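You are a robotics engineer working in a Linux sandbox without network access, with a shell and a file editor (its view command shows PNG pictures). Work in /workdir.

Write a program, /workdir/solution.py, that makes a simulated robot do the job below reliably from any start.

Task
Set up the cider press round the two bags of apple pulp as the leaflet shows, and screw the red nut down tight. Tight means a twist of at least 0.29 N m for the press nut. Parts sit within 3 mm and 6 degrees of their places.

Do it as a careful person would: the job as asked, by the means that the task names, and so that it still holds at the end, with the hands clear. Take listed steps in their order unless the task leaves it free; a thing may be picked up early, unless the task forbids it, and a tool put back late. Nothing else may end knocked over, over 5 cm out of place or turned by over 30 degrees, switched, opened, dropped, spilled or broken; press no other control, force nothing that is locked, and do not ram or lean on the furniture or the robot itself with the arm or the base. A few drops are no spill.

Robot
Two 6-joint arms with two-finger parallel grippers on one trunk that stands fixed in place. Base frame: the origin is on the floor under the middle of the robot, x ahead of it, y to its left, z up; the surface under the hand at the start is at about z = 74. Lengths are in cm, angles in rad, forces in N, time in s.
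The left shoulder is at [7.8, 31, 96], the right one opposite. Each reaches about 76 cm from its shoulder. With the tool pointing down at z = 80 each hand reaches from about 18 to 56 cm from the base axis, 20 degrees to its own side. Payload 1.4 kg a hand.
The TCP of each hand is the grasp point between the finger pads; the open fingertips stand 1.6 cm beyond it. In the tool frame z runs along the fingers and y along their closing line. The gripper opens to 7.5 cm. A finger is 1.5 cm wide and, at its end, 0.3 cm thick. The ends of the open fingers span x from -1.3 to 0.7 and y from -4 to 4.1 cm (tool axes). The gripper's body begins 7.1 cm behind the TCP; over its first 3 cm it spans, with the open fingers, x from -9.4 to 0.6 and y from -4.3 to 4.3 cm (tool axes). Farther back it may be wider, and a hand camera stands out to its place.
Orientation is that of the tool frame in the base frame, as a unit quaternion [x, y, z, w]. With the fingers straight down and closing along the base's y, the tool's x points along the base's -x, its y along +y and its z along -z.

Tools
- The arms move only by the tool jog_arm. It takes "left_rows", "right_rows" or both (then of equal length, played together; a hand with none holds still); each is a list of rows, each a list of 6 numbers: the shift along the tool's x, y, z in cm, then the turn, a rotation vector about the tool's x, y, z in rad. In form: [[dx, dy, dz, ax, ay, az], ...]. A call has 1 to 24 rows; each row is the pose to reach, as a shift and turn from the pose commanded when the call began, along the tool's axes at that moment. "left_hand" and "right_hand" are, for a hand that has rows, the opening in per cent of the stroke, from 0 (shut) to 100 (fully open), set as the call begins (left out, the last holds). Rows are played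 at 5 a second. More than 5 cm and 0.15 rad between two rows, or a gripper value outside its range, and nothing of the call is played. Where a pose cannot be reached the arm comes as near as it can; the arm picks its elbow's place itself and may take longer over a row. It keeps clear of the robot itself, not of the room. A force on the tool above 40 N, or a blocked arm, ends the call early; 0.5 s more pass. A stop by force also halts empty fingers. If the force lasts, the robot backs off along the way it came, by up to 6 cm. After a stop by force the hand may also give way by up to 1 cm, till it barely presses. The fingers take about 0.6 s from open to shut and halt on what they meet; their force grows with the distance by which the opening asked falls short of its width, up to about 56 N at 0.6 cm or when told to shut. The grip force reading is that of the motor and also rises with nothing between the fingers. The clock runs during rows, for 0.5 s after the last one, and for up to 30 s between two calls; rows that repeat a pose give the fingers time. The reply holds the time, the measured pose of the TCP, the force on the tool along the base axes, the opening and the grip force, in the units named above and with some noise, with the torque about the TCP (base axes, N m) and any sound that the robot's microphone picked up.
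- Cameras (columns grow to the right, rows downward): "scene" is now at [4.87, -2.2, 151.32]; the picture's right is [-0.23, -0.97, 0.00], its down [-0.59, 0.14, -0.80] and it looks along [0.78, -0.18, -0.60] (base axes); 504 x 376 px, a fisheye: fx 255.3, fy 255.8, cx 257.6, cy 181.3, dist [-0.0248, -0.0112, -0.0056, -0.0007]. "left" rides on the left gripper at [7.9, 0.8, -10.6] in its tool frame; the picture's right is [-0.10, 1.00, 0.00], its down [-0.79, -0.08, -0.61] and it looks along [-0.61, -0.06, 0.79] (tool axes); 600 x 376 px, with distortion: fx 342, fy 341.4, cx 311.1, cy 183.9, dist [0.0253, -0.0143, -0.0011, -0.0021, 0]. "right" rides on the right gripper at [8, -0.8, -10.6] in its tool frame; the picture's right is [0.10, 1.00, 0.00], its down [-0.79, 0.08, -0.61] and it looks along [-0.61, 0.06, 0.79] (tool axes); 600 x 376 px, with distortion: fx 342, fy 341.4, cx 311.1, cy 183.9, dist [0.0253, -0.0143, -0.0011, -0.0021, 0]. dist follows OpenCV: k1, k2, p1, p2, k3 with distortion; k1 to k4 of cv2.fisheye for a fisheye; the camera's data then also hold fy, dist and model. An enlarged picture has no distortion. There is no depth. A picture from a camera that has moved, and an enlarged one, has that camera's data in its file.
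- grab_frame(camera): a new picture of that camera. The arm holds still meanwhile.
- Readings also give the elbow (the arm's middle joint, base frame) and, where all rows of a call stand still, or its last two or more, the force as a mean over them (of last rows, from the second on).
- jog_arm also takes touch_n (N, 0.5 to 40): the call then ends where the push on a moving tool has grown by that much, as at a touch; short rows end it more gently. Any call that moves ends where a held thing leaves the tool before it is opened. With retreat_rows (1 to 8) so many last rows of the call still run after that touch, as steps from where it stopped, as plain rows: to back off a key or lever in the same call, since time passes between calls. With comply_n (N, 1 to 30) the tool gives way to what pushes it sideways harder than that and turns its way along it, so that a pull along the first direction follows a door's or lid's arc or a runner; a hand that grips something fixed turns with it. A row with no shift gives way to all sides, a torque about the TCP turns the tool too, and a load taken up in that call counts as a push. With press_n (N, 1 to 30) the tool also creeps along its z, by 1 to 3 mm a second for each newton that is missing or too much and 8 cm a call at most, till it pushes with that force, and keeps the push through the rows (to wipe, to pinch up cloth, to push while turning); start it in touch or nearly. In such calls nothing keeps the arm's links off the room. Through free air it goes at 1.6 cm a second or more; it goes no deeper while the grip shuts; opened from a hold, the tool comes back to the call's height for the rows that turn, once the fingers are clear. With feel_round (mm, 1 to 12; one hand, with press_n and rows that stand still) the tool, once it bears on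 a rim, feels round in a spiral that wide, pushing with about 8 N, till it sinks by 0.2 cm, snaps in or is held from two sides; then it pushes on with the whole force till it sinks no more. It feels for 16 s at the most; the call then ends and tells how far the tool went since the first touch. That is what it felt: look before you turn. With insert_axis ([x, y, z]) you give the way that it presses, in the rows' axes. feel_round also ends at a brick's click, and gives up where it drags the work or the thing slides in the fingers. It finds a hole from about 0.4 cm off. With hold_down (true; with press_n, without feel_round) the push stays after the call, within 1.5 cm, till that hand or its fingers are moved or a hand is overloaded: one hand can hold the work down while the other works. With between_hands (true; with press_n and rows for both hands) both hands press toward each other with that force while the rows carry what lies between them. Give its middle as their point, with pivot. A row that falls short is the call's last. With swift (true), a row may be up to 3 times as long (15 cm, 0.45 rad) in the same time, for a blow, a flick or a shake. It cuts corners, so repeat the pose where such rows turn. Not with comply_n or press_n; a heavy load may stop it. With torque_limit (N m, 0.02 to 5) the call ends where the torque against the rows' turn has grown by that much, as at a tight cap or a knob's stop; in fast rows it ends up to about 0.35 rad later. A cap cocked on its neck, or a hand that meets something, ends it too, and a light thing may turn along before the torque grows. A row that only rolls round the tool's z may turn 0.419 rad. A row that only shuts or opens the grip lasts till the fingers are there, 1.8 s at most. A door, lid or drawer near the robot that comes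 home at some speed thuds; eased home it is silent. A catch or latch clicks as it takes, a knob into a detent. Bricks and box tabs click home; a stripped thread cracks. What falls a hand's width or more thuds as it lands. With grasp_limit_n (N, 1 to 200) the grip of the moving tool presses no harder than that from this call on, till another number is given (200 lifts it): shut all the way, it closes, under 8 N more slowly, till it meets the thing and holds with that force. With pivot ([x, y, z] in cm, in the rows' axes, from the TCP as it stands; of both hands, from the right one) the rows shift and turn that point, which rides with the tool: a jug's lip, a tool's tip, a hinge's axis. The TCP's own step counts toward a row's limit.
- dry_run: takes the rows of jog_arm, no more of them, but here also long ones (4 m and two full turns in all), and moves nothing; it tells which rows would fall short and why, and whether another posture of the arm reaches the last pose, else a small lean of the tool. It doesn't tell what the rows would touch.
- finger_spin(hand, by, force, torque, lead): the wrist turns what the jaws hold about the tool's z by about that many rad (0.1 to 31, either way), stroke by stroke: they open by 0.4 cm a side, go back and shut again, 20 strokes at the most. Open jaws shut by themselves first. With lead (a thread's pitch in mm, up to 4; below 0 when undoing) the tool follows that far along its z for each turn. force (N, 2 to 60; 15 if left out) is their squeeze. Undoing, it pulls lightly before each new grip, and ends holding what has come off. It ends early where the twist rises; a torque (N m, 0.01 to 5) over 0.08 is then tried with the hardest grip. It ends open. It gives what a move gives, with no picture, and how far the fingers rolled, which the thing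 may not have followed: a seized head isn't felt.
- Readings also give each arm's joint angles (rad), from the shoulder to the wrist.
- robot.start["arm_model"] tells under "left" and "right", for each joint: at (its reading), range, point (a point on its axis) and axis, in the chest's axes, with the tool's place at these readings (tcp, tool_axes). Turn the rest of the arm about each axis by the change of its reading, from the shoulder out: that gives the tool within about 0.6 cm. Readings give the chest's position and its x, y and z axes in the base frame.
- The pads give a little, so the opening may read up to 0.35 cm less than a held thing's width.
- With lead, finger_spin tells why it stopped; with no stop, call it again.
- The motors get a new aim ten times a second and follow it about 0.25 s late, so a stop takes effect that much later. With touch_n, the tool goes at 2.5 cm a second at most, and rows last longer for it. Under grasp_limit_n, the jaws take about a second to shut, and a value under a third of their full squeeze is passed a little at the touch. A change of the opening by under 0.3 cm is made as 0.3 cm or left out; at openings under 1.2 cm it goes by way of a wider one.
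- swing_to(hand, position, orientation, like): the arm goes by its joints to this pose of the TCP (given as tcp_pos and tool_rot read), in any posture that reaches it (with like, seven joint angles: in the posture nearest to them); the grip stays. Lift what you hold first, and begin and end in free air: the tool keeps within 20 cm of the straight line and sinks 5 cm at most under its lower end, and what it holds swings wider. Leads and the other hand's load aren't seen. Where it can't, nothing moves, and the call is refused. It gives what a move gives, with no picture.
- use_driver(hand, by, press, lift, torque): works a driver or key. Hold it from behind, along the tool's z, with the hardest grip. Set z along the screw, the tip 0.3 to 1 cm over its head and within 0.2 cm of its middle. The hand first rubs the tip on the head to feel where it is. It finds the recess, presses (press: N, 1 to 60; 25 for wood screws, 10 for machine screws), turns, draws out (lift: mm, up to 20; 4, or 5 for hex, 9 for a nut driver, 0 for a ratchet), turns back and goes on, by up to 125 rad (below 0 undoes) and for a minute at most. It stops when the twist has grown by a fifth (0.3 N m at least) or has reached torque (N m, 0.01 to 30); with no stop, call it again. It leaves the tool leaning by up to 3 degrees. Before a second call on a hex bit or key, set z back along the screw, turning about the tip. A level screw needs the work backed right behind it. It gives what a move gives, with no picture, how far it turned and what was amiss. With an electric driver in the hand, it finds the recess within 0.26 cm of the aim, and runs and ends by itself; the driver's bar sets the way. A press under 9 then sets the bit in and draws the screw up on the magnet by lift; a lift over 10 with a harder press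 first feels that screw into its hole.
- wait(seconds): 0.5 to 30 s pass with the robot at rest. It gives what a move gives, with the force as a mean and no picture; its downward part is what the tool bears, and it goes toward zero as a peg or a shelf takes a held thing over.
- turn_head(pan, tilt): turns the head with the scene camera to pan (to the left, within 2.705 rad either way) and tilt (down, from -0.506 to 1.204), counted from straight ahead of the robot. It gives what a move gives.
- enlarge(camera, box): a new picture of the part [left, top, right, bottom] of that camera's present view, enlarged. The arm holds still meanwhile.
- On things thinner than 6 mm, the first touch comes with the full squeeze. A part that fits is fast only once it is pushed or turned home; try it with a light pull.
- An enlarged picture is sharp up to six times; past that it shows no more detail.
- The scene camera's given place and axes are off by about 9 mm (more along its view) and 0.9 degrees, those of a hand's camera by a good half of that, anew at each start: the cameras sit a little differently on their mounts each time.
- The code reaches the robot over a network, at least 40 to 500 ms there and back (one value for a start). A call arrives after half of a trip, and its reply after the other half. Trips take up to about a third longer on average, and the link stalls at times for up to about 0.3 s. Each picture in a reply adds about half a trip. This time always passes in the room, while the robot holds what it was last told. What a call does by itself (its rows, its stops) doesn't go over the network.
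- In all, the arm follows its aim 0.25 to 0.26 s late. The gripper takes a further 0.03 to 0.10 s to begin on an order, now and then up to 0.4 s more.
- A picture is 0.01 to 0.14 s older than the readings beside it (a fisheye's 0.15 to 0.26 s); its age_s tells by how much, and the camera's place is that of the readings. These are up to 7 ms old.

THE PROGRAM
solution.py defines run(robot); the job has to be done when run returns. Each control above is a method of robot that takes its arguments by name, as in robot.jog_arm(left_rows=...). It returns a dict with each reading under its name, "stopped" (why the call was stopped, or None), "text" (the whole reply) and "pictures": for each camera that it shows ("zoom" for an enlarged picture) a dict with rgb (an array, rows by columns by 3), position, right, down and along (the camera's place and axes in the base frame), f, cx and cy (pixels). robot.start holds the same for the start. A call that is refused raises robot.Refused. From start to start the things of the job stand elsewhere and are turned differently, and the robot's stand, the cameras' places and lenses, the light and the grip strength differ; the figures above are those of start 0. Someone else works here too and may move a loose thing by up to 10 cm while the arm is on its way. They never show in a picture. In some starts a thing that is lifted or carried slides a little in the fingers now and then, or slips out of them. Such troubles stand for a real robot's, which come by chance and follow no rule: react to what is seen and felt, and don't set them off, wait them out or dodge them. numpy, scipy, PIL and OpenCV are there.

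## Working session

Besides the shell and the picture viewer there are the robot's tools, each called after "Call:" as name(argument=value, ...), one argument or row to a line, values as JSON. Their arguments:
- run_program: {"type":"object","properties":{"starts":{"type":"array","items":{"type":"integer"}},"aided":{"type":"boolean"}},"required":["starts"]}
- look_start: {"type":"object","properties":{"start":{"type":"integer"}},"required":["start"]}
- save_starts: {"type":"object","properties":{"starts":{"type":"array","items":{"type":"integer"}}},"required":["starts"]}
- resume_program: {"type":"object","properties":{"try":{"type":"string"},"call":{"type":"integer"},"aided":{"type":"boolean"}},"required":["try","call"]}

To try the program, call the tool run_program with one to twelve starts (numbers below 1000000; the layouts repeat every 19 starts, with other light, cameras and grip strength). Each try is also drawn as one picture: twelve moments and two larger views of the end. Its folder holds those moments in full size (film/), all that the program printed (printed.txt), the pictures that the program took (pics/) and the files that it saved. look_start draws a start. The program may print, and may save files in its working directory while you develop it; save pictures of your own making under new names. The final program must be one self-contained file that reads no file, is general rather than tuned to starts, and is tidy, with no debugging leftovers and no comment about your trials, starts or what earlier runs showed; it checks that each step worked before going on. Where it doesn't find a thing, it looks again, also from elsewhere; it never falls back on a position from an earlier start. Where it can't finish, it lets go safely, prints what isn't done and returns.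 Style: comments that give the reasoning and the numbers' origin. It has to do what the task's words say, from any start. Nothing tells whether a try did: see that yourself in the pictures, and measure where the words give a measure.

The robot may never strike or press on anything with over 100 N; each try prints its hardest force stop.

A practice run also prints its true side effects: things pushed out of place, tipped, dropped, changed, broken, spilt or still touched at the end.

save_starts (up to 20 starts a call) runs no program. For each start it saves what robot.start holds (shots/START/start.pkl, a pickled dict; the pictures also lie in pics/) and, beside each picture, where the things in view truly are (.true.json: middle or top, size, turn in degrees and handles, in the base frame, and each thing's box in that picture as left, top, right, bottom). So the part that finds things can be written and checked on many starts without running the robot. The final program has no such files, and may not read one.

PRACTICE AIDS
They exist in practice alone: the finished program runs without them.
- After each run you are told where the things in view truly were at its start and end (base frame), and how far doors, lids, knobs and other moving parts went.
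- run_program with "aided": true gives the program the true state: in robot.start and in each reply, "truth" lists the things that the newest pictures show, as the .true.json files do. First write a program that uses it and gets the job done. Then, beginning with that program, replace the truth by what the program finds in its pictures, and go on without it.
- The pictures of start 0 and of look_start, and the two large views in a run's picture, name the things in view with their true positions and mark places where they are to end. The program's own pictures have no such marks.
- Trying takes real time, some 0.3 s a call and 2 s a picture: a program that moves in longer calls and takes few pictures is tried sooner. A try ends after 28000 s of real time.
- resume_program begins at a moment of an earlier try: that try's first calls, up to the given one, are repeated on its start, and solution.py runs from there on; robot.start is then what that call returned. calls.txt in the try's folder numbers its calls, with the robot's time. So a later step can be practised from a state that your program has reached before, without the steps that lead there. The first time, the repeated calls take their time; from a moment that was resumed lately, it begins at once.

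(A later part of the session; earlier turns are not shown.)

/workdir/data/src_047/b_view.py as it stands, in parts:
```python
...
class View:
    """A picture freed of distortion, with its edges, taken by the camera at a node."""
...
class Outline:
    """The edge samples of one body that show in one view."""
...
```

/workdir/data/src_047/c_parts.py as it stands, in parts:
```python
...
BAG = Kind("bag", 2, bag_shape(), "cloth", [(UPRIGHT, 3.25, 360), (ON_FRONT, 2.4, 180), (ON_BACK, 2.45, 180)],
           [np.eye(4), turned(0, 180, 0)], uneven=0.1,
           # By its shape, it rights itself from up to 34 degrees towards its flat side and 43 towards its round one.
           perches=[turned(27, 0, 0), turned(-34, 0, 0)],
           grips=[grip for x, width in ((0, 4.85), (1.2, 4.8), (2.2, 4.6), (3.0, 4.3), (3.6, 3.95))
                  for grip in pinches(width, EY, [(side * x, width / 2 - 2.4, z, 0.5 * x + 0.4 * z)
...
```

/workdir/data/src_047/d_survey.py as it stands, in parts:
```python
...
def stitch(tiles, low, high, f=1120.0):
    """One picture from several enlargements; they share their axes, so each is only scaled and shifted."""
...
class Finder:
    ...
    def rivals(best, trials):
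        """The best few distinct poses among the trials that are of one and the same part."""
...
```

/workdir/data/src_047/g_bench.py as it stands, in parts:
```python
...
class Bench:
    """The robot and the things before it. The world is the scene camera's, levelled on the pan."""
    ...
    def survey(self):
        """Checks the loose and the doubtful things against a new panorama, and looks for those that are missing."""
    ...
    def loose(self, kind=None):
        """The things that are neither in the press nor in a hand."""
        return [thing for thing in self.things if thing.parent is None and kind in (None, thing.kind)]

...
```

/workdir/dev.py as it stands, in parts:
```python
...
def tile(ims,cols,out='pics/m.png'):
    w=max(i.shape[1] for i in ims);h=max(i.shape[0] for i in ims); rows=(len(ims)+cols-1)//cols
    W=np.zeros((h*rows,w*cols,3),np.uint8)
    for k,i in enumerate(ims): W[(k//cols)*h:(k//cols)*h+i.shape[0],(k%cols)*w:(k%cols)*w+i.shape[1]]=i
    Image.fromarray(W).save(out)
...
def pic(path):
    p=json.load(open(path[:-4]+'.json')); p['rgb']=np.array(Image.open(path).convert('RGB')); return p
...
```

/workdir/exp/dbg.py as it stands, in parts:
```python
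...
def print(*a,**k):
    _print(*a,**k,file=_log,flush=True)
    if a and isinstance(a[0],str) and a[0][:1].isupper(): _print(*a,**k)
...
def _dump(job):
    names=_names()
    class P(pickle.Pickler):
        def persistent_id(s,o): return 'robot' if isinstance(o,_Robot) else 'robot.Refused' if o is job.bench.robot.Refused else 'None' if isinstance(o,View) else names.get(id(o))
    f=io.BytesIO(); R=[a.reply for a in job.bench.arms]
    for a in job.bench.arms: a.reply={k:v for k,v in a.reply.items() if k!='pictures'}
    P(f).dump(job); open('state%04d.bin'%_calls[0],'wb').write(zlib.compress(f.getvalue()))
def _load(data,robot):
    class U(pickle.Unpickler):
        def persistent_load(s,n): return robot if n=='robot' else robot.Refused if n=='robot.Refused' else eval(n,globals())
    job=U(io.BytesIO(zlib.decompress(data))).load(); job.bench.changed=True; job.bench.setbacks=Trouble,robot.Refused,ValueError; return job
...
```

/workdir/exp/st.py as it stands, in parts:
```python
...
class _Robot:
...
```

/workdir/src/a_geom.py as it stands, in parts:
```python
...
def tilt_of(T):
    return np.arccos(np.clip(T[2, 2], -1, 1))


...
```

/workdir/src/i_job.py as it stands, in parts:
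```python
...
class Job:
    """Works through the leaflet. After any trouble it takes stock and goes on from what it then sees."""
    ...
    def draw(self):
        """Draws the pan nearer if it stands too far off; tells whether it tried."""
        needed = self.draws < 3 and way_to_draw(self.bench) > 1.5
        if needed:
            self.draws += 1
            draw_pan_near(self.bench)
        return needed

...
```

```bash
cd /workdir; cat src/d_survey.py; cat build.py exp/dbg.py exp/rec.py exp/st.py exp/ed.py
```

```text
# --------------------------------------------------------------------------
# Finding the things on the table
# --------------------------------------------------------------------------

def fisheye_box(picture, low, high):
    """The box in a fisheye picture whose enlargement shows these tangents of the viewing angles."""
    ab = np.dstack(np.meshgrid(*np.linspace(low, high, 5).T))
    r = np.maximum(np.linalg.norm(ab, axis=-1, keepdims=True), 1e-9)
    bent = np.arctan(r) * np.polyval(np.r_[picture["dist"][::-1], 1], np.arctan(r) ** 2)
    uv = ab * bent / r * [picture["f"], picture["fy"]] + [picture["cx"], picture["cy"]]
    box = [uv[:, 0, 0].max(), uv[0, :, 1].max(), uv[:, -1, 0].min(), uv[-1, :, 1].min()]
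    return np.clip(np.rint(box), 0, picture["rgb"].shape[1::-1] * 2).astype(int).tolist()


def stitch(tiles, low, high, f=1120.0):
    """One picture from several enlargements; they share their axes, so each is only scaled and shifted."""
    size = tuple(np.rint(f * np.subtract(high, low)).astype(int))
    centre = -f * np.array(low)
    total = np.zeros(size[::-1] + (4,), np.float32)
    for tile in tiles:
        scale = f / tile["f"]
        M = np.c_[scale * np.eye(2), centre - scale * np.array([tile["cx"], tile["cy"]])]
        # Weights that fade towards each tile's border leave no seams.
        fade = np.outer(*(np.minimum(np.arange(n) + 1, n - np.arange(n)) for n in tile["rgb"].shape[:2]))
        weight = cv2.warpAffine(fade.astype(np.float32), M, size)[..., None] + 1e-6
        rgb = cv2.warpAffine(tile["rgb"], M, size, flags=cv2.INTER_CUBIC, borderMode=cv2.BORDER_REPLICATE)
        total += weight * np.dstack([rgb, np.ones_like(weight)])
    rgb = np.rint(total[..., :3] / total[..., 3:]).astype(np.uint8)
    return dict(tiles[0], rgb=rgb, f=f, fy=f, cx=centre[0], cy=centre[1])


SURE = 0.6      # a quality that chance fits to clutter or to the leaflet's drawings don't reach
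LIKELY = 0.44   # and one that they seldom do
WORK_AREA = np.array([[16.0, -62.0], [86.0, 62.0]])     # as much of the table as the arms can reach


def scan(view, kind, attitudes, area, level, most, play=0.22):
    """Slides a part's outline over a level in each attitude; returns the poses that fit best, to within `play` cm."""
    step, cells = 1.45 * play, 44               # in patches, over each of which the same edges of the part show
    patches = np.ceil((area[1] - area[0]) / (step * cells)).astype(int)
    offsets = (np.indices((cells, cells)).reshape(2, -1).T - (cells - 1) / 2) * step
    camera, colour = view.camera.world, view.colours[kind.colour]
    moved = (offsets @ camera[:2, :3]).astype(np.float32)
    node, peaks = Node(np.eye(4), kind=kind), []
    for i, j in np.ndindex(*patches):
        middle = area[0] + (np.array([i, j]) * cells + (cells - 1) / 2) * step
        within = (middle + offsets < area[1]).all(1)
        best, best_attitude = np.zeros(cells * cells), np.zeros(cells * cells, int)
        for k, attitude in enumerate(attitudes):
            node.T = shift(*middle, level) @ attitude
            centres = view.in_picture(apply(inv(camera), node.T[None, :3, 3]).astype(np.float32) + moved)
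            alive = np.flatnonzero(within & view.inside(centres) & (colour[view.pixel(centres)] | kind.hollow))
            if not len(alive):
                continue
            outline = Outline(view, node, [node], clip=False)
            order = np.random.default_rng(0).permutation(len(outline.index))[:80]
            points = apply(inv(camera), outline.points[order]).astype(np.float32)
            slack = np.float32(play * view.f[0] / max(points[:, 2].mean(), 5))
            score, excused = np.zeros(cells * cells), crowded(outline, slack)[order]
            for first, last in ((0, 7), (7, 20), (20, 80)):     # most places are given up early
                normals = outline.normals[order[first:last]].astype(np.float32)
                uv = view.in_picture(points[first:last] + moved[alive, None])
                near = 1 / (1 + (view.edge_distance(uv, normals) / slack) ** 2)
                if first:
                    near *= plain(view, uv, normals, slack, colour, excused[first:last])
                score[alive] += near.sum(1) / len(order)
                alive = alive[score[alive] * len(order) > 0.27 * last]
            best_attitude[score > best] = k
            best = np.maximum(best, score)
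        highest = cv2.dilate(best.reshape(cells, cells), np.ones((5, 5))).ravel()
        peaks += [(best[cell], shift(*middle + offsets[cell], level) @ attitudes[best_attitude[cell]])
                  for cell in np.flatnonzero((best == highest) & (best > 0.25))]
    return [T for _, T in sorted(peaks, key=lambda peak: -peak[0])[:most]]


def crowded(outline, slack):
    """Which samples have another edge of their own part close inside them."""
    inner = outline.uv - 2.2 * slack * outline.normals
    offsets = outline.uv[None] - inner[:, None]
    beside = np.abs(dot(offsets, outline.normals[:, None])) < 1.5 * slack
    alike = np.abs(outline.normals @ outline.normals.T) > 0.9
    return (beside & alike & (np.linalg.norm(offsets, axis=-1) < 3 * slack)).any(1)


def plain(view, uv, normals, slack, colour, excused):
    """Just inside a true outline lies the part's colour, and no second edge; in clutter, edges are everywhere."""
    inner = uv - 2.2 * slack * normals
    clear = np.clip(view.edge_distance(inner, normals) / (1.5 * slack), 0.85 * excused, 1)
    return (0.3 + 0.7 * colour[view.pixel(inner)]) * (0.2 + 0.8 * clear)


def quality(outline, claimed=None):
    """How well a part explains the picture, from 0 to 1; edges claimed by other parts don't count."""
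    view, normals = outline.view, outline.normals
    colour = view.colours[outline.body.kind.colour]
    weights = outline.found() * plain(view, outline.uv, normals, 2.2, colour, crowded(outline, 2.2))
    if claimed is not None:
        weights *= claimed.ravel()[view.pixel(outline.uv)] == 0
    # Shares are taken in the best and the worst direction, so that long parallel edges alone don't pass.
    # The few extra samples in the divisor count against a part of which little shows.
    worst, best = np.sort(np.linalg.eigvals(np.linalg.solve(
        normals.T @ normals + 3 * np.eye(2), normals.T @ (normals * weights[:, None]))).real)
    fit = 0.7 * worst + 0.3 * best
    return fit * distinctness(outline) if fit > 0.3 else 0.7 * fit


def distinctness(outline):
    """A part differs from what is behind it, unlike a plank; and its faces are blank, unlike the leaflet."""
    view, uv, normals = outline.view, outline.uv, outline.normals
    step = np.linalg.norm(sample(view.channels, uv + 3.5 * normals) - sample(view.channels, uv - 3.5 * normals), axis=1)
    contrast = np.minimum(step, 1)[outline.silhouette].sum() / max(outline.silhouette.sum(), 1)
    inner = uv[::2, None] + np.linspace(0.2, 0.8, 4)[:, None] * (np.roll(uv, len(uv) // 3, 0) - uv)[::2, None]
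    inner = inner.reshape(-1, 2)
    inner = inner[np.linalg.norm(inner[:, None] - uv, axis=-1).min(1) > 4]
    inner = inner[view.first_hit(view.rays(inner), outline.blockers)[1] == outline.blockers.index(outline.body)]
    marked = view.ridge.ravel()[view.pixel(inner[:, None] + np.indices((3, 3)).reshape(2, -1).T - 1)].any(1)
    return contrast * (1 - 2 * np.clip(marked.sum() / (len(marked) + 5) - 0.1, 0, 0.4))


def claim(outline, claimed):
    for uv, normal in zip(*(a[outline.found()] for a in (outline.uv, outline.normals))):
        ends = np.rint(uv + np.outer([-2.5, 2.5], normal[::-1] * [1, -1])).astype(int)
        cv2.line(claimed, ends[0], ends[1], 1, 3)


def overlap(a, b):
    """How deep two parts reach into each other."""
    T = inv(a.world) @ b.world
    if np.linalg.norm(T[:3, 3]) > a.shape.reach + b.shape.reach:
        return 0.0
    # Points drawn in by a fifth also tell when two outlines coincide.
    return -min(one.shape.distance(apply(X, other.kind.points * scale)).min()
                for one, other, X in ((a, b, T), (b, a, inv(T)))
                for scale in ((1,) if other.kind.hollow else (1, 0.8, 0.3)))


def settle(view, node, others, prior):
    """Fits a part to a view, with the others in the way; returns its outline."""
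    mean = node.T
    search([Outline(view, node, others + [node])], node, prior, tries=300)
    outline = Outline(view, node, others + [node])
    refine([outline], {node: prior}, {node: mean}, (2.0, 1.5, 1.0))
    return outline


def best_turn(view, node, others, prior, turns):
    """A narrow part looks much alike over a range of turns: tries these (degrees), and keeps the closest fit."""
    fits, start = [], node.T
    for turn in rad(turns):
        node.T = pose(rot(turn) @ start[:3, :3], start[:3, 3])
        outline = settle(view, node, others, prior)
        if len(outline.index):
            offset, weight = outline.match(1.0)
            fits.append((((weight > 0) / (1 + (offset / 0.7) ** 2) - 0.45).sum(), node.T))
    node.T = max(fits, key=lambda fit: fit[0])[1] if fits else start
    return Outline(view, node, others + [node])


def level_under(view, node, others):
    """The level of a tray or of the table, by the colour of the ground round a part's foot; in doubt, between them."""
    points, eye = apply(node.T, node.kind.points), view.camera.world[:3, 3]
    foot = points[points[:, 2] < points[:, 2].min() + 0.4]
    ground = foot + 0.7 * unit((foot - node.T[:3, 3]) * [1, 1, 0])
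    ground = ground[view.first_hit(ground - eye, others + [node])[0] > 0.995]
    wood = view.colours["wood"][view.pixel(view.project(ground))]
    return np.interp(wood.sum() / (len(wood) + 1), (0.15, 0.6), (TRAY, TABLE))


def land(view, node, level, supports=()):
    """Slides a part along its line of sight, to the nearest pose in which the level or one of the supports bears it."""
    sight = unit(node.T[:3, 3] - view.camera.world[:3, 3])
    points = apply(node.T, node.kind.points)
    slides = (points[:, 2].min() - level) / max(-sight[2], 0.2) - np.arange(0, 22 if supports else 0.1, 0.2)
    points = (points + slides[:, None, None] * sight).reshape(-1, 3)
    free = np.ones(len(slides), bool)
    for body in supports:
        if np.linalg.norm(np.cross(body.world[:3, 3] - node.T[:3, 3], sight)) < body.shape.reach + node.shape.reach:
            free &= body.shape.distance(apply(inv(body.world), points), 0.1).reshape(len(slides), -1).min(1) > -0.2
    slide = min(slides[free & ~np.r_[False, free[:-1]]], key=abs, default=0.0)
    node.T = shift(*slide * sight) @ node.T


class Finder:
    """Looks in a view for the parts that aren't among the known bodies, of which the pan is the first.

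    phantoms: poses at which a hand has looked for a part in vain.
    fallen: whether lying and leaning parts count too, and those that have come to lie on the press.
    """

    def __init__(self, view, known, phantoms, area, fallen=False):
        self.view, self.known, self.phantoms, self.fallen = view, list(known), phantoms, fallen
        self.claimed = np.zeros(view.size[::-1], np.uint8)
        for body in known:
            claim(Outline(view, body, known), self.claimed)
        self.turns = 13 * (np.indices((3, 3, 3)).reshape(3, -1).T - 1) if fallen \
            else np.outer([0, -12, 12, -25, 25, -40, 40], EZ)
        self.trials, unclaimed = [], view.without(self.claimed)
        for kind in filter(self.missing, KINDS):
            groups = [(kind.all_round([rest]), 24 + 3 * self.missing(kind), 0.22)
                      for rest in kind.rests[:None if fallen else 1]]
            if fallen:      # the leanings are tried coarsely, so the right one may be far down the list
                groups.append((kind.all_round(kind.leanings, 12), 250, 0.3))
            for attitudes, most, play in groups:
                guesses = scan(unclaimed, kind, attitudes, area, TRAY, most, play)
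                if fallen:
                    over_pan = known[0].T[:2, 3] + [[-9.5], [9.5]]
                    guesses += scan(unclaimed, kind, attitudes, over_pan, TABLE + 9, 12, play)
                for T in guesses:
                    self.try_out(Node(T, kind=kind))

    def try_out(self, node):
        view, known = self.view, self.known
        if self.fallen:
            land(view, node, level_under(view, node, known), known)
        self.judge(settle(view, node, known, self.prior(node)))
        if (self.fallen or node.kind is STAVE) and 0.25 < node.quality < 0.7:
            self.judge(best_turn(view, node, known, self.prior(node), self.turns))
        if self.fallen:
            land(view, node, level_under(view, node, known), known)
        if node.quality > 0.2 and all(overlap(node, body) < 0.3 for body in known):
            self.trials.append(node)

    def missing(self, kind):
        return kind.count - sum(body.kind is kind for body in self.known)

    def judge(self, outline):
        node = outline.body
        node.quality = quality(outline, self.claimed)
        for T in self.phantoms:
            distance, angle = gap(node.T @ node.kind.alike, T)
            node.quality *= 0.8 if distance[0] < 1.5 and angle.min() < rad(10) else 1

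    def prior(self, node):
        lean = 7 if self.fallen else 0
        return spread((0.3, 0.3, 0), (lean, lean, 6), node.T)

    @staticmethod
    def rivals(best, trials):
        """The best few distinct poses among the trials that are of one and the same part."""
        poses = []
        for node in sorted(trials, key=lambda node: -node.quality):
            if node.kind is best.kind and gap(node.T, best.T)[0] < best.shape.reach and len(poses) < 10:
                gaps = [gap(node.T @ node.kind.alike, T) for T in poses]
                if all(distance[0] > 1 or angle.min() > rad(12) for distance, angle in gaps):
                    poses.append(node.T)
        return poses

    def accept(self, least, plausible=lambda node: True):
        """Takes the trials that are good enough, the best first."""
        view, found = self.view, []
        trials = list(filter(plausible, self.trials))
        while trials and max(node.quality for node in trials) > least:
            best = max(trials, key=lambda node: node.quality)
            best.rivals = (view.frozen(), self.rivals(best, trials)) if self.fallen else None
            found.append(best)
            self.known.append(best)
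            claim(Outline(view, best, self.known), self.claimed)
            trials = [node for node in trials if self.missing(node.kind) and overlap(node, best) < 0.3]
            for node in trials:     # those near it are judged anew, as it may hide some of them
                if gap(node.T, best.T)[0] < 12:
                    outline = Outline(view, node, self.known + [node])
                    refine([outline], {node: self.prior(node)}, windows=(1.5, 1.0))
                    self.judge(outline)
        self.trials = trials
        for node in found:
            others = [body for body in self.known if body is not node]
            if self.fallen or node.kind is STAVE:
< truncated lines 270-345 >
...e(float), TABLE), Shape()
    ys = np.arange(-75, 30, 3.0)
    xs = [feet[np.abs(feet[:, 1] - y) < 1.5, 0].min(initial=95) for y in ys]
    for x, y in zip(grey_opening(xs, 4), ys):       # brown drawings on the leaflet would leave notches
        fence.box((x, y - 1.5, TABLE), (x + 40, y + 1.5, TABLE + 8), edges=None)
        fence.box((x + 1.5, y - 1.5, TABLE), (x + 40, y + 1.5, TABLE + 27), edges=None)    # it leans back
    return Node(np.eye(4), shape=fence.finish(200))


def find_sill(view):
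    """The edge of the robot's own plate, which hides the nearest strip: the lowest line right across the panorama."""
    x = np.linspace(-0.6, 0.6, 120)
    lines = np.array(list(itertools.product(np.arange(0.42, 0.28, -0.001), np.arange(-0.05, 0.05, 0.002))))
    uv = np.stack(np.broadcast_arrays(x, lines[:, :1] + lines[:, 1:] * x), -1) * view.f + view.centre
    across = (view.edge_distance(uv, np.array([0.0, 1.0])) < 1.6).mean(1) > 0.7
    return lines[across.argmax()] - [0.002, 0] if across.any() else (np.inf, 0.0)


def table_edge(view, pan, farthest):
    """The x of the table's front edge: the first line nearer than `farthest` across the lane between the trays."""
    xs, ys = np.arange(farthest, farthest - 9, -0.1), pan.T[1, 3] + np.arange(-10, 10, 0.2)
    uv = view.project(np.stack(np.broadcast_arrays(xs[:, None], ys, TABLE), -1))
    lines = (view.edge_distance(uv, np.array([0.0, 1.0])) < 2.5).mean(1) > 0.7
    return xs[lines.argmax()] if lines.any() else farthest - 2


class Ground:
    """Where the table or a tray is bare, within an area that is known to be table."""

    CELL = 0.5

    def __init__(self, view, bodies, area):
        self.low = area[0]
        self.cells = np.dstack(np.meshgrid(*(np.arange(a, b, self.CELL) for a, b in area.T), indexing="ij"))
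        wood = cv2.medianBlur(view.colours["table"].reshape(view.size[::-1]).astype(np.uint8), 7).ravel() > 0
        # A tray's floor is plain; its rim and its holders show edges.
        smooth = cv2.dilate(view.ridge.astype(np.uint8), np.ones((7, 7))).ravel() == 0
        # The rim may show no edge but its outer one, which is seen up to 2 cm farther out than it is.
        smooth &= cv2.dilate(wood.astype(np.uint8).reshape(view.size[::-1]), np.ones((41, 41))).ravel() == 0
        self.bare = {}
        for level, mask in ((TRAY, smooth & ~view.colours["wood"]), (TABLE, wood)):
            points = self.points(level)
            uv = view.project(points)
            seen = view.inside(uv) & (view.first_hit(points - view.camera.world[:3, 3], bodies)[1] < 0)
            self.bare[level] = seen & mask[view.pixel(uv)]

    def points(self, level):
        return np.dstack([self.cells, np.full(self.cells.shape[:2], level)]).reshape(-1, 3)

    def spots(self, thing, rest, period):
        """The poses in which a thing would stand on bare ground with 0.6 cm to spare."""
        foot = apply(rest, thing.kind.points)[:, :2]
        foot = np.r_[foot[ConvexHull(foot).vertices], foot[::5] * 0.6, foot[::9]]
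        xy = self.cells[::2, ::2].reshape(-1, 2)
        # The ground that it covers now is bare too once it is lifted, unless it stands in a holder.
        own = thing.shape.distance(apply(inv(thing.world), self.points(TRAY + 1))) < 0.9
        own &= thing.parent is None and not thing.kind.sunk
        found = []
        for level, bare in self.bare.items():
            bare = (bare | (own & (level == TRAY))).reshape(self.cells.shape[:2])
            room = cv2.distanceTransform(np.pad(bare, 1).astype(np.uint8), cv2.DIST_L2, 5) * self.CELL
            for yaw in rad(np.arange(0, period, 15)):
                index = np.rint((xy[:, None] + foot @ rot(yaw * EZ)[:2, :2].T - self.low) / self.CELL).astype(int) + 1
                index = index.clip(0, np.array(room.shape) - 1)
                fits = xy[room[index[..., 0], index[..., 1]].min(1) > 0.6 + self.CELL / 2]
                found.append(pose(rot(yaw * EZ), np.c_[fits, np.full(len(fits), level)]) @ rest)
        return np.concatenate(found)
import glob,sys,base64
s=''.join(open(f).read() for f in sorted(glob.glob('src/*.py')))
def before(mark,line):
    global s
    assert s.count(mark)==1,(mark,s.count(mark)); s=s.replace(mark,line+'\n'+mark)
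if 'exp/dbg.py' in sys.argv:
    before('        if rest > 0.55:\n            arm.errors.learn','        self.note(arm, views, focus, share, rest, means, covariances)')
    before('        if moved > 0.5 * step:','        print("     %.2f %.2f lag %.2f" % (aim, height, height - aim), miss[:2], arm.force, "w" * (step > 9))')
    before('        if resisted or arm.reply','        print("   turn %.2f" % goal, arm.miss(path[-1], hold[:3, 3]), arm.force, arm.moment, arm.reply["stopped"])')
    before('        return all(place.filled(0.17)','        print("  review", step[0].kind.name, [np.round(to_row(inv(place.world) @ place.thing.world)[:3], 2) for place in step])')
    before('            if thing.quality < SURE and bench.changed:','            print("plan", place.kind.name, grips.arm.name, "%.1f %.1f" % (cost, grips.cost), grips.askew, thing.world[:3, 3], "->", goal and goal.world[:3, 3], goal is place)')
    before('            place.leeway += 0.02','            print("  placed", place.kind.name, "%.2f cm %.1f deg" % tuple(np.multiply(goal.error(thing), [1, 57.3])))')
    before('            if resisted and angle < 0.3:','            print("stroke %.2f" % angle, resisted, nut.T[:3, 3])')
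    before('                if not tries_left:','                if isinstance(trouble, ValueError): print("Crash", traceback.format_exc())')
for f in sys.argv[1:]:
    s+='\n\n'+(open(f).read() if f.endswith('.py') else '_STATE=%r; _CALL=%d\n'%(base64.b64encode(open(f,'rb').read()),int(f[-8:-4])))
open('solution.py','w').write(s); compile(s,'solution.py','exec'); print(len(s.splitlines()),'lines')
import pickle, time, io, base64, zlib, traceback
np.set_printoptions(precision=2,suppress=True,linewidth=190)
_count=[0]; _calls=[0]; _log=open('log.txt','w'); _print=print
def print(*a,**k):
    _print(*a,**k,file=_log,flush=True)
    if a and isinstance(a[0],str) and a[0][:1].isupper(): _print(*a,**k)
_said=set(); _true={}; _job=[None]; _tl=open('truth.txt','w')
def _truth(things):
    import json; _tl.write(json.dumps([_calls[0],things])+'\n'); _tl.flush()
    pan=[t for t in things if t['name']=='press pan']
    if not pan or not _job[0]: return
    P=inv(flat(*pan[0]['centre'][:2],74,rad(pan[0]['yaw'])))
    for i,step in enumerate(_job[0].steps):
        for j,p in enumerate(step):
            for t in things:
                if p.thing and p.kind.name.split()[-1] in t['name'] or (p.thing and p.kind is CROSS and 'pan' not in t['name'] and t['size'][0]>10):
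                    d=(inv(p.T)@P@np.r_[t['centre'],1])[:3]-[0,0,0.9*(p.kind is BOARD)]
                    if np.linalg.norm(d[:2])<1.5 and abs(d[2])<1.2: _true[i,j,p.kind.name]=(d,t['tilt'],(t['yaw']-pan[0]['yaw']-np.degrees(yaw_of(p.T))+90)%180-90)
class _Robot:
    def __init__(s,r): s.r=r; s.start=r.start; s.Refused=r.Refused
    def __getattr__(s,n):
        f=getattr(s.r,n)
        def g(**k):
            _calls[0]+=1; r=f(**k)
            odd=[l for l in r['text'].splitlines() if not l.startswith(('left_','right_','chest','clock','head')) and 'joints allow' not in l]
            key=''.join(c for c in ' '.join(odd) if c.isalpha())
            if r.get('stopped') or 'out of reach' in r['text'] or key not in _said: print('  !! call',_calls[0],n,str(odd)[:300]); _said.add(key)
            if r.get('truth'): _truth(r['truth'])
            return r
        return g
def _draw(view,outlines,s=1.5):
    im=cv2.resize(view.rgb,None,fx=s,fy=s,interpolation=cv2.INTER_CUBIC)
    for o in outlines:
        if not len(o.index): continue
        for uv,n,f in zip(o.uv,o.normals,o.found()):
            p=(uv+0.5)*s-0.5; t=np.array([n[1],-n[0]])*1.2
            cv2.line(im,tuple(np.int32((p-t)*16)),tuple(np.int32((p+t)*16)),(0,255,0) if f else (0,0,255),1,cv2.LINE_AA,4)
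    return im
def _note(self,arm,views,focus,share,rest,means,cov):
    _count[0]+=1; bodies=[self.pan]+self.things+arm.parts
    cv2.imwrite('L%03d.jpg'%_count[0],np.hstack([_draw(view,[Outline(view,b,bodies+arm.bulk()*(view.camera is self.eye)) for b in bodies],564/view.size[1]) for view in views])[...,::-1],[1,85])
    k=[1,1,1,57.3,57.3,57.3]
    print('  L%d c%d t%.0f'%(_count[0],_calls[0],arm.reply['clock']),arm.name[0],'%.2f %.2f'%(share,rest),'hand',to_row(inv(means[arm.hand])@arm.hand.T)*k,*((focus.kind.name,to_row(inv(means[focus])@focus.T)*k,np.sqrt(np.diag(cov[focus]))[:3]) if focus else ()))
Bench.note=_note
_survey=Bench.survey
def _s(self):
    t=time.process_time()
    try: _survey(self)
    finally:
        _count[0]+=1; b=[self.pan]+self.things
        if self.view: cv2.imwrite('L%03d.jpg'%_count[0],_draw(self.view,[Outline(self.view,x,b) for x in b],1)[...,::-1],[1,85])
        print('  L%d c%d survey %d things %.0fs'%(_count[0],_calls[0],len(self.things),time.process_time()-t),'pan',self.pan.T[:2,3],'%.1f'%np.degrees(yaw_of(self.pan.T)),'weak',[(x.kind.name,x.world[:3,3].round(),round(x.quality,2)) for x in self.things if x.quality<SURE])
Bench.survey=_s
_choose=Bench.choose
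def _c(self,arm,views,thing,guesses,prior):
    was=thing.world; _choose(self,arm,views,thing,guesses,prior)
    print('   choose',thing.kind.name,len(guesses),was[:3,3],'tilt %.0f ->'%np.degrees(tilt_of(was)),thing.world[:3,3],'tilt %.0f'%np.degrees(tilt_of(thing.world)))
Bench.choose=_c
def _wrap(name,show):
    f=globals()[name]
    def g(*a,**k):
        r=f(*a,**k); show(r,*a); return r
    globals()[name]=g
_wrap('lower',lambda r,arm,target,end,entry,w=():print('   lower -> %.2f (end %.2f entry %.2f)'%(r,end,entry),arm.miss(target,foot_of(arm))*[1,1,1,57,57,57],arm.force))
_wrap('grasp',lambda r,bench,thing,g:print('   gripped %.2f of %.2f'%(g.arm.width,g.widths[0]),'lean %.0f'%(180-np.degrees(tilt_of(g.arm.hand.T))),to_row(r@g.T[0])*[1,1,1,57,57,57]))
_wrap('put',lambda r,bench,arm,place:print('   rests',min((to_row(inv(place.world)@place.thing.world@t)*[1,1,1,57,57,57] for t in place.turns),key=lambda v:np.abs(v[3:]).sum())))
def _names():
    d={id(v):k for k,v in globals().items() if isinstance(v,(type,Kind,Shape,Node))}
    d.update({id(v.shape):k+'.shape' for k,v in globals().items() if isinstance(v,Kind)})
    d.update({id(v):'FINGER_SHAPES[%d]'%k for k,v in FINGER_SHAPES.items()}); return d
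def _dump(job):
    names=_names()
    class P(pickle.Pickler):
        def persistent_id(s,o): return 'robot' if isinstance(o,_Robot) else 'robot.Refused' if o is job.bench.robot.Refused else 'None' if isinstance(o,View) else names.get(id(o))
    f=io.BytesIO(); R=[a.reply for a in job.bench.arms]
    for a in job.bench.arms: a.reply={k:v for k,v in a.reply.items() if k!='pictures'}
    P(f).dump(job); open('state%04d.bin'%_calls[0],'wb').write(zlib.compress(f.getvalue()))
def _load(data,robot):
    class U(pickle.Unpickler):
        def persistent_load(s,n): return robot if n=='robot' else robot.Refused if n=='robot.Refused' else eval(n,globals())
    job=U(io.BytesIO(zlib.decompress(data))).load(); job.bench.changed=True; job.bench.setbacks=Trouble,robot.Refused,ValueError; return job
_recover=Job.recover
def _r(self):
    if not any(a.held for a in self.bench.arms) or 1: _dump(self); print('== recover',_calls[0])
    return _recover(self)
Job.recover=_r
_persist=Job.persist
def _p(self,action,*a):
    _job[0]=self
    if not(a and (type(a[0]) is list or a[0].thing)):
        _dump(self); print('== state',_calls[0],action.__name__,a and a[0].kind.name,'real %.0f cpu %.0f'%(time.time()-_t0,time.process_time()))
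    return _persist(self,action,*a)
Job.persist=_p; _t0=time.time(); _run=run; _STATE=None; _Job=Job
def run(robot):
    global Job
    robot=_Robot(robot)
    if _STATE:
        job=_load(base64.b64decode(_STATE),robot); _calls[0]=_CALL; _Job.__new__=lambda c,*a:job if a else object.__new__(c); _Job.__init__=lambda s,r:None
        robot.start=dict(robot.start,pictures=robot.grab_frame(camera='scene')['pictures']); _job[0]=job
        for step in job.steps[1:3]:
            for p in step: p.widest=2.0
        _rev=_Job.review
        done=[st for i,st in enumerate(job.steps[:-1]) if any(p.thing for p in job.steps[i+1])]
        def review(self,step): return True if any(step is d for d in done) else _rev(self,step)
        _Job.review=review
        if globals().get('_RECOVER'): job.recover()
    try: _run(robot)
    except Exception: print('Crash',traceback.format_exc())
    if _true:
        try:
            robot.grab_frame(camera='scene'); b=_job[0].bench; b.survey()
        except Exception as e: print('Late',e)
        for k,v in _true.items(): print('true',k,*v)
        print('Off:',' '.join('%s%.2f'%(k[2][:2],np.linalg.norm(v[0][:2]))+('/%d,%d'%(v[1],v[2]) if (v[1]>3 or abs(v[2])>3 and k[2] not in 'hoop washer nut') else '') for k,v in _true.items() if k[2]!='stave' or np.linalg.norm(v[0])>0.2))
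    print('End calls',_calls[0],'real %.0f cpu %.0f'%(time.time()-_t0,time.process_time()))
    import resource; print('Mem',resource.getrusage(resource.RUSAGE_SELF).ru_maxrss//1024)
Node.rivals,Node.sill=None,(np.inf,0.0); Place.widest,Place.topples=np.inf,False
_RECOVER=True
_fill=Job.fill
def fill(self,place):
    if place.kind is STAVE: raise KeyError('enough')
    return _fill(self,place)
Job.fill=fill
TRIES=2
# offline: load a state of a run, with the last panorama before it
import glob,types,sys,os
for f in sorted(glob.glob('src/*.py'))+['dev.py']: exec(open(f).read())
import io,zlib
class _Robot:
    class Refused(Exception): pass
Node.rivals,Node.sill=None,(np.inf,0.0); Place.widest,Place.topples=np.inf,False
_Job=Job
_s=open('exp/dbg.py').read(); exec(_s[_s.index('def _load'):_s.index('_recover=')])
def state(path):
    job=_load(open(path,'rb').read(),_Robot()); b=job.bench; folder=os.path.dirname(path); call=int(path[-8:-4])
    L=[l.split() for l in open(folder+'/calls.txt') if l[0].isdigit()]; k=sum(l[3]=='enlarge' for l in L if int(l[0])<=call+14)//8-1
    if k>=0: b.view=View(run_pano(folder,k),b.eye); b.panorama=lambda:b.view
    return job,b
def why(b,p):
    t=b.loose(p.kind); B=b.obstacles(); G=[all_grips(a,p.kind) for a in b.arms]
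    return 'NO[put %s pick %s]'%(np.round([g.plus(put_costs(g,p,B).min(0)).cost for g in G],1),[(x.T[:2,3].round(),np.round([g.plus(pick_costs(g,x,B)).cost for g in G],1),len(b.ground().spots(x,*x.kind.rests[0]))) for x in t])
def sub(f,a,b,n=1):
    f='src/'+[x for x in __import__('os').listdir('src') if x.startswith(f)][0] if len(f)==1 else f
    s=open(f).read(); assert s.count(a)>=1,(f,a); open(f,'w').write(s.replace(a,b) if n==0 else s.replace(a,b,n))
def cut(f,a,b,new):
    f='src/'+[x for x in __import__('os').listdir('src') if x.startswith(f)][0] if len(f)==1 else f
    s=open(f).read(); i=s.index(a); j=s.index(b,i+1) if b else len(s); open(f,'w').write(s[:i]+new+s[j:])
```

```bash
cd /workdir; ls runs | tail -20; ls runs/047_144 runs/047_144/pics | head -60; cat runs/047_144/printed.txt; cat exp/fall.py; cat dev.py
```

```text
042_start127
043_start127
044_start127
045_start127
046_start133
046_start134
046_start135
046_start136
046_start138
046_start141
046_start142
046_start146
047_start137
047_start139
047_start140
047_start143
047_start144
047_start145
047_start147
047_start148
exec(open('exp/st.py').read())
import re
np.set_printoptions(precision=2,suppress=True,linewidth=190)
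def pano_at(folder,call):
    calls=[(int(l.split()[0]),l.split()[3]) for l in open(folder+'/calls.txt') if l[0].isdigit() and l.split()[3] in ('grab_frame','enlarge')]
    fs=sorted((f for f in glob.glob(folder+'/pics/*.png') if '/000_' not in f),key=lambda f:int(os.path.basename(f).split('_')[0]))
    for k in range(len(calls)-7):
        if calls[k][0]>=call and all(c[1]=='enlarge' for c in calls[k:k+8]) and calls[k+7][0]==calls[k][0]+7:
            return stitch([pic(f) for f in fs[k:k+8]],(-0.81,-0.41),(0.81,0.43))
if __name__=='__main__':
  for path in sys.argv[1:]:
    job=_load(open(path,'rb').read(),None); b=job.bench; folder=os.path.dirname(path); call=int(path[-8:-4])
    P=pano_at(folder,call); b.eye=b.eye or Node(camera_pose(P)); b.view=View(P,b.eye); b.panorama=lambda:b.view
    for a in b.arms:
        if a.held and a.width<a.held.kind.widths.min()-0.6: b.phantoms.append(a.held.world); b.forget(a.held); a.held=None
    old=list(b.things); t=time.process_time()
    _F=Finder
    class Finder(_F):
        def accept(s,least,pl=lambda n:True):
            T=sorted(filter(pl,s.trials),key=lambda n:-n.quality)[:3]
            if len(old): print('  trials',s.fallen,[(n.kind.name,*n.T[:3,3].round(1).tolist(),round(np.degrees(tilt_of(n.T))),round(float(n.quality),2)) for n in T])
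            return _F.accept(s,least,pl)
    b.survey(); Finder=_F
    print(path,len(b.things),'%.0fs'%(time.process_time()-t),[(n.kind.name,n.T[:3,3],round(np.degrees(tilt_of(n.T))),round(n.quality,2)) for n in b.things if n not in old and (old or n.quality<.6 or n.T[2,2]<.99)],flush=True)
    B=[b.pan]+b.things; cv2.imwrite('/tmp/f%s_%d.jpg'%(folder.split('start')[1],call),draw(b.view,[Outline(b.view,x,B) for x in B],1)[...,::-1])
import pickle, time, glob, sys, json
from PIL import Image
PIXEL_MIDDLE=0.0
def load(f):
    L=pickle.load(open(f,'rb'))
    for e in L:
        if 'pic' in e and e['pic']['rgb'].ndim<3: e['pic']['rgb']=cv2.imdecode(e['pic']['rgb'],1)
    return L
def draw(view,outlines,s=2,crop=None):
    im=cv2.resize(view.rgb,None,fx=s,fy=s,interpolation=cv2.INTER_CUBIC)
    for o in outlines:
        if o.view is not view or not len(o.index): continue
        for uv,n,f in zip(o.uv,o.normals,o.found()):
            p=(uv+0.5)*s-0.5; t=np.array([n[1],-n[0]])*1.2
            cv2.line(im,tuple(np.int32((p-t)*16)),tuple(np.int32((p+t)*16)),(0,255,0) if f else (0,0,255),1,cv2.LINE_AA,4)
    return im
def tile(ims,cols,out='pics/m.png'):
    w=max(i.shape[1] for i in ims);h=max(i.shape[0] for i in ims); rows=(len(ims)+cols-1)//cols
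    W=np.zeros((h*rows,w*cols,3),np.uint8)
    for k,i in enumerate(ims): W[(k//cols)*h:(k//cols)*h+i.shape[0],(k%cols)*w:(k%cols)*w+i.shape[1]]=i
    Image.fromarray(W).save(out)
def truth(n):
    seen={}
    for c in ('scene','left','right'):
        for t in json.load(open(f'shots/{n%19}/pics/000_{c}.true.json'))['things']: seen[(t['name'],tuple(t['centre']))]=t
    return list(seen.values())
np.set_printoptions(precision=3,suppress=True,linewidth=170)
RUNS={n:f'runs/009_start{n}/log.pkl' for n in (19,22,23,26,27,28,29,31,33,34,36)}; RUNS.update({n:f'runs/014_start{n}/log.pkl' for n in (32,35,37)})
def pano(n):
    L=load(RUNS[n]); return stitch([e['pic'] for e in L[1:9]],(-0.81,-0.41),(0.81,0.43)),L
def true_nodes(n):
    K={'press pan':(PAN,shift(0,-0.2,-9.8)),'oak stave':(STAVE,shift()),'pulp bag':(BAG,shift()),'half board':(BOARD,shift(z=-0.95)),'press block':(BLOCK,shift()),'basket hoop':(HOOP,shift())}
    return [Node(flat(*t['centre'],rad(t['yaw']))@K[t['name']][1],None,K[t['name']][0].shape,K[t['name']][0]) for t in truth(n) if t['tilt']<1]
def meas(r,h): return pose(Rotation.from_quat(r[h+'_tool_rot']).as_matrix(),r[h+'_tcp_pos'])
def pic(path):
    p=json.load(open(path[:-4]+'.json')); p['rgb']=np.array(Image.open(path).convert('RGB')); return p
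def run_pano(folder,k=0):
    fs=sorted(glob.glob(folder+'/pics/*_zoom.png'),key=lambda f:int(f.split('/')[-1].split('_')[0]))[8*k:8*k+8]
    return stitch([pic(f) for f in fs],(-0.81,-0.41),(0.81,0.43))ls: cannot access 'runs/047_144': No such file or directory
ls: cannot access 'runs/047_144/pics': No such file or directory
cat: runs/047_144/printed.txt: No such file or directory
```

```bash
cd /workdir; cat runs/047_145/printed.txt; awk '{print $1,$2,$3,$4}' runs/047_144/calls.txt | sed -n 1,330p | awk '{printf "%s:%s ", $1, $4} END {print ""}' | sed 's/jog_arm/j/g; s/enlarge/E/g; s/grab_frame/G/g'
```

```text
cat: runs/047_145/printed.txt: No such file or directory
awk: fatal: cannot open file `runs/047_144/calls.txt' for reading: No such file or directory
```

```bash
cd /workdir; ls runs/047_start144; ls runs/047_start144/pics | grep png | head -70 | tr '\n' ' '; cat runs/047_start144/printed.txt; cat runs/047_start145/printed.txt; awk '{print $1,$2,$3,$4}' runs/047_start144/calls.txt | sed -n 1,330p | awk '{printf "%s:%s ", $1, $4} END {print ""}' | sed 's/jog_arm/j/g; s/enlarge/E/g; s/grab_frame/G/g'
```

```text
calls.txt
film
film.png
pics
printed.txt
solution.py
000_left.png 000_right.png 000_scene.png 007_zoom.png 008_zoom.png 009_zoom.png 010_zoom.png 011_zoom.png 012_zoom.png 013_zoom.png 014_zoom.png 019_left.png 023_left.png 027_left.png 031_zoom.png 035_right.png 039_right.png 043_right.png 046_zoom.png 051_left.png 054_left.png 068_zoom.png 069_zoom.png 070_zoom.png 071_zoom.png 072_zoom.png 073_zoom.png 074_zoom.png 075_zoom.png 079_left.png 082_left.png 087_right.png 092_left.png 097_right.png 103_left.png 109_right.png 114_left.png 119_right.png 124_left.png 131_left.png 133_left.png 151_left.png 152_zoom.png 154_left.png 155_zoom.png 174_left.png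 175_zoom.png 184_right.png 187_right.png 201_right.png 202_zoom.png 205_right.png 206_zoom.png 222_right.png 223_zoom.png 232_right.png 233_zoom.png 237_zoom.png 238_zoom.png 239_zoom.png 240_zoom.png 241_zoom.png 242_zoom.png 243_zoom.png 244_zoom.png 248_left.png 251_left.png 255_right.png 260_left.png 264_right.png Trouble: the left arm was stopped: stopped in row 8 (left hand): the held thing left the tool; the commanded pose is now the measured one
Trouble: a bag is missing
Trouble: a bag is missing
Trouble: a bag is missing
Trouble: a bag is missing
Trouble: a bag is missing
Giving up: a bag is missing
Not done: 1 x bag not in place; 10 x stave not in place; 1 x hoop not in place; 2 x half board not in place; 2 x block not in place; 1 x drilled block not in place; 1 x washer not in place; 1 x nut not in place; the nut isn't tight
Trouble: the right arm was stopped: stopped in row 8 (right hand): the held thing left the tool; the commanded pose is now the measured one
Trouble: the right arm was stopped: stopped in row 10 (right hand): the held thing left the tool; the commanded pose is now the measured one
Trouble: no hand can bring a nut to its place
Trouble: no hand can bring a nut to its place
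Trouble: no hand can bring a nut to its place
Trouble: no hand can bring a nut to its place
Giving up: no hand can bring a nut to its place
Not done: 1 x nut not in place; the nut isn't tight
1:j 2:swing_to 3:j 4:swing_to 5:turn_head 6:E 7:E 8:E 9:E 10:E 11:E 12:E 13:E 14:j 15:j 16:wait 17:G 18:j 19:wait 20:G 21:j 22:wait 23:G 24:j 25:j 26:E 27:j 28:wait 29:G 30:j 31:wait 32:G 33:j 34:wait 35:G 36:j 37:E 38:j 39:j 40:j 41:G 42:j 43:G 44:j 45:j 46:j 47:j 48:j 49:j 50:j 51:j 52:j 53:swing_to 54:E 55:E 56:E 57:E 58:E 59:E 60:E 61:E 62:j 63:wait 64:G 65:j 66:wait 67:G 68:j 69:j 70:wait 71:G 72:j 73:j 74:wait 75:G 76:j 77:j 78:wait 79:G 80:j 81:j 82:j 83:wait 84:G 85:j 86:j 87:j 88:wait 89:G 90:j 91:j 92:wait 93:G 94:j 95:j 96:wait 97:G 98:j 99:j 100:wait 101:G 102:j 103:j 104:j 105:j 106:j 107:G 108:j 109:G 110:j 111:j 112:j 113:j 114:j 115:j 116:j 117:j 118:j 119:j 120:j 121:j 122:j 123:j 124:j 125:G 126:E 127:j 128:G 129:E 130:j 131:j 132:j 133:j 134:j 135:j 136:j 137:j 138:j 139:j 140:j 141:j 142:j 143:j 144:j 145:j 146:j 147:G 148:E 149:j 150:j 151:j 152:j 153:j 154:j 155:j 156:G 157:j 158:j 159:G 160:j 161:j 162:j 163:j 164:j 165:j 166:j 167:j 168:j 169:j 170:j 171:j 172:G 173:E 174:j 175:j 176:G 177:E 178:j 179:j 180:j 181:j 182:j 183:j 184:j 185:j 186:j 187:j 188:j 189:j 190:j 191:j 192:G 193:E 194:j 195:j 196:j 197:j 198:j 199:j 200:j 201:j 202:G 203:E 204:j 205:j 206:E 207:E 208:E 209:E 210:E 211:E 212:E 213:E 214:j 215:wait 216:G 217:j 218:wait 219:G 220:j 221:j 222:wait 223:G 224:j 225:j 226:wait 227:G 228:j 229:j 230:wait 231:G 232:j 233:j 234:j 235:wait 236:G 237:j 238:j 239:j 240:wait 241:G 242:j 243:j 244:wait 245:G 246:j 247:j 248:wait 249:G 250:j 251:E 252:E 253:E 254:E 255:E 256:E 257:E 258:E 259:j 260:wait 261:G 262:j 263:j 264:wait 265:G 266:j 267:j 268:wait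 269:G 270:j 271:j 272:wait 273:G 274:j 275:j 276:j 277:wait 278:G 279:j 280:j 281:j 282:wait 283:G 284:j 285:j 286:wait 287:G 288:j 289:j 290:wait 291:G 292:j 293:j 294:wait 295:G 296:j 297:E 298:E 299:E 300:E 301:E 302:E 303:E 304:E 305:j 306:wait 307:G 308:j 309:j 310:wait 311:G 312:j 313:j 314:wait 315:G 316:j 317:j 318:wait 319:G 320:j 321:j 322:j 323:wait 324:G 325:j 326:j 327:j 328:wait 329:G 330:j 
```

```bash
cd /workdir; cat > exp/stop1.py <<'E'
_r1=Job.recover
def _r2(self):
    _r1(self); _dump(self); raise KeyError('enough')
Job.recover=_r2
_hunt=Bench.hunt
def _h(self):
    print('hunt',[(t.kind.name,t.T[:3,3],round(np.degrees(tilt_of(t.T))),round(t.quality,2),[(T[:3,3],round(np.degrees(tilt_of(T)))) for T in t.rivals[1]]) for t in self.things if t.rivals]); _hunt(self)
Bench.hunt=_h
E
python3 build.py exp/dbg.py exp/stop1.py
```

```text
2916 lines
```

Call:
run_program(
  starts=[144],
)

```text
start 144: the program ran to its end; ended at 2922 s after 1710 calls; force stops 0; side effects: none; picture: runs/048_start144/film.png
truly, at the start (base frame, cm): press pan middle [46.4, -10.5, 83.8], turned -87.0 degrees; oak stave middle [31.8, 27.2, 78.9], turned -28.0 degrees; oak stave middle [48.5, 19.7, 78.9], turned -134.0 degrees; oak stave middle [36.5, 15.7, 78.9], turned 96.0 degrees; oak stave middle [37.3, 24.5, 78.9], turned 120.0 degrees; oak stave middle [71.7, 6.1, 78.5], turned 124.0 degrees; oak stave middle [30.8, 9.2, 78.9], turned 87.0 degrees; oak stave middle [48.5, 12.1, 78.9], turned -95.0 degrees; oak stave middle [45.3, 11.6, 78.9], turned -89.0 degrees; oak stave middle [51.3, 11.7, 78.9], turned -89.0 degrees; oak stave middle [57.3, 11.7, 78.9], turned -89.0 degrees; basket hoop middle [54.3, -42.5, 75.3], turned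 -90.0 degrees; pulp bag middle [54.9, 30.0, 77.6], turned -51.0 degrees; half board middle [41.6, -45.2, 76.1], turned -90.0 degrees; press block middle [34.5, -31.0, 75.9], turned 0.0 degrees; pulp bag middle [43.2, 29.0, 77.6], turned -90.0 degrees
truly, at the end (base frame, cm): press pan middle [46.4, -10.5, 83.8], turned -87.0 degrees; oak stave middle [51.9, -6.1, 81.8], turned 130.0 degrees; oak stave middle [48.2, -3.7, 81.8], turned 165.0 degrees; oak stave middle [43.8, -4.0, 81.8], turned 21.0 degrees; oak stave middle [44.5, -17.4, 81.8], turned 165.0 degrees; oak stave middle [53.5, -10.1, 81.8], turned 93.0 degrees; oak stave middle [39.3, -10.9, 81.8], turned -87.0 degrees; oak stave middle [48.9, -17.1, 81.8], turned -159.0 degrees; oak stave middle [40.9, -15.0, 81.8], turned -50.0 degrees; oak stave middle [40.4, -6.6, 81.8], turned -123.0 degrees; basket hoop middle [46.3, -10.5, 85.7], turned -57.0 degrees; pulp bag middle [49.7, -10.5, 80.5], turned -87.0 degrees; half board middle [42.7, -10.8, 85.5], turned 93.0 degrees; press block middle [46.2, -7.8, 86.9], turned 93.0 degrees; half board middle [49.9, -10.3, 85.5], turned -87.0 degrees; press block middle [46.6, -13.3, 86.9], turned 94.0 degrees
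The press is set up, and the nut holds against a twist of 0.45 N m.
End calls 1710 real 3762 cpu 534
Mem 582
```

```bash
cd /workdir; ls runs/048_start144 | head -30; grep -n "review\|Trouble" runs/048_start144/log.txt | head -40; ls runs/047_start144/pics | wc -l
```

```text
L001.jpg
L002.jpg
L003.jpg
L004.jpg
L005.jpg
L006.jpg
L007.jpg
L008.jpg
L009.jpg
L010.jpg
L011.jpg
L012.jpg
L013.jpg
L014.jpg
L015.jpg
L016.jpg
L017.jpg
L018.jpg
L019.jpg
L020.jpg
L021.jpg
L022.jpg
L023.jpg
L024.jpg
L025.jpg
L026.jpg
L027.jpg
L028.jpg
L029.jpg
L030.jpg
74:  review bag [array([ 0.17, -0.09, -0.09]), array([ 0.  , -0.11,  0.01])]
83:  review bag [array([ 0.18, -0.1 ,  0.02]), array([-0.06, -0.14,  0.01])]
100:  review bag [array([ 0.18, -0.14, -0.  ]), array([-0.08, -0.08, -0.  ])]
109:  review bag [array([ 0.12, -0.11,  0.01]), array([-0.05, -0.06, -0.  ])]
396:  review hoop [array([-0.05, -0.12, -0.  ])]
442:  review half board [array([-0.08, -0.03,  0.  ]), array([-0.06,  0.13,  0.03])]
483:  review block [array([-0.08,  0.07,  0.01]), array([-0.04,  0.  ,  0.01])]
248
```

```bash
cd /workdir; export OMP_NUM_THREADS=1 OPENBLAS_NUM_THREADS=1; ls runs/048_start144/*.bin | head -4; cat > exp/t60.py <<'E'
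exec(open('exp/st.py').read())
np.set_printoptions(precision=2,suppress=True,linewidth=190)
job=_load(open(sorted(glob.glob('runs/048_start144/state*.bin'))[1],'rb').read(),_Robot()); b=job.bench
F='runs/047_start144/pics/'
P=stitch([pic(F+'%03d_zoom.png'%k) for k in range(68,76)],(-0.81,-0.41),(0.81,0.43)); b.view=View(P,b.eye); b.panorama=lambda:b.view
print([(t.T[:3,3]) for t in b.loose(BAG)])
old=list(b.things); _F=Finder
class Finder(_F):
    def accept(s,least,pl=lambda n:True):
        T=sorted(filter(pl,s.trials),key=lambda n:-n.quality)[:6]
        print('  trials',s.fallen,[(n.kind.name,*n.T[:3,3].round(1).tolist(),round(np.degrees(tilt_of(n.T))),round(float(n.quality),2)) for n in T])
        return _F.accept(s,least,pl)
b.survey()
print(len(b.things),[(n.kind.name,n.T[:3,3],n.T[2,:3],round(n.quality,2)) for n in b.things if n not in old])
B=[b.pan]+b.things; im=draw(b.view,[Outline(b.view,x,B) for x in B],1)
h=np.array(Image.open(F+'079_left.png').convert('RGB'))
tile([im[:500,:800],cv2.resize(h,None,fx=1.33,fy=1.33)],2)
E
python3 exp/t60.py
```

```text
runs/048_start144/state0000.bin
runs/048_start144/state0037.bin
runs/048_start144/state0089.bin
runs/048_start144/state0322.bin
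[array([54.44, 29.49, 77.65]), array([42.69, 28.74, 77.65])]
  trials False [('bag', 20.2, 40.1, 77.6, 0, 0.31), ('bag', 32.6, 52.3, 77.6, 0, 0.27), ('bag', 75.9, -19.8, 77.6, 0, 0.27), ('bag', 38.1, 52.3, 77.6, 0, 0.26), ('bag', 75.2, -28.9, 77.6, 0, 0.23), ('bag', 20.2, -44.7, 77.6, 0, 0.23)]
  trials False []
  trials True [('bag', 54.4, 37.2, 76.9, 90, 0.74), ('bag', 52.7, 36.0, 78.9, 27, 0.63), ('bag', 36.6, 9.8, 77.5, 83, 0.4), ('bag', 38.7, -46.0, 80.7, 84, 0.34), ('bag', 34.2, 9.5, 80.0, 95, 0.3), ('bag', 37.7, -42.9, 80.8, 43, 0.28)]
20 [('bag', array([54.41, 37.25, 76.89]), array([-0.52, -0.86,  0.01]), np.float64(0.74))]
```

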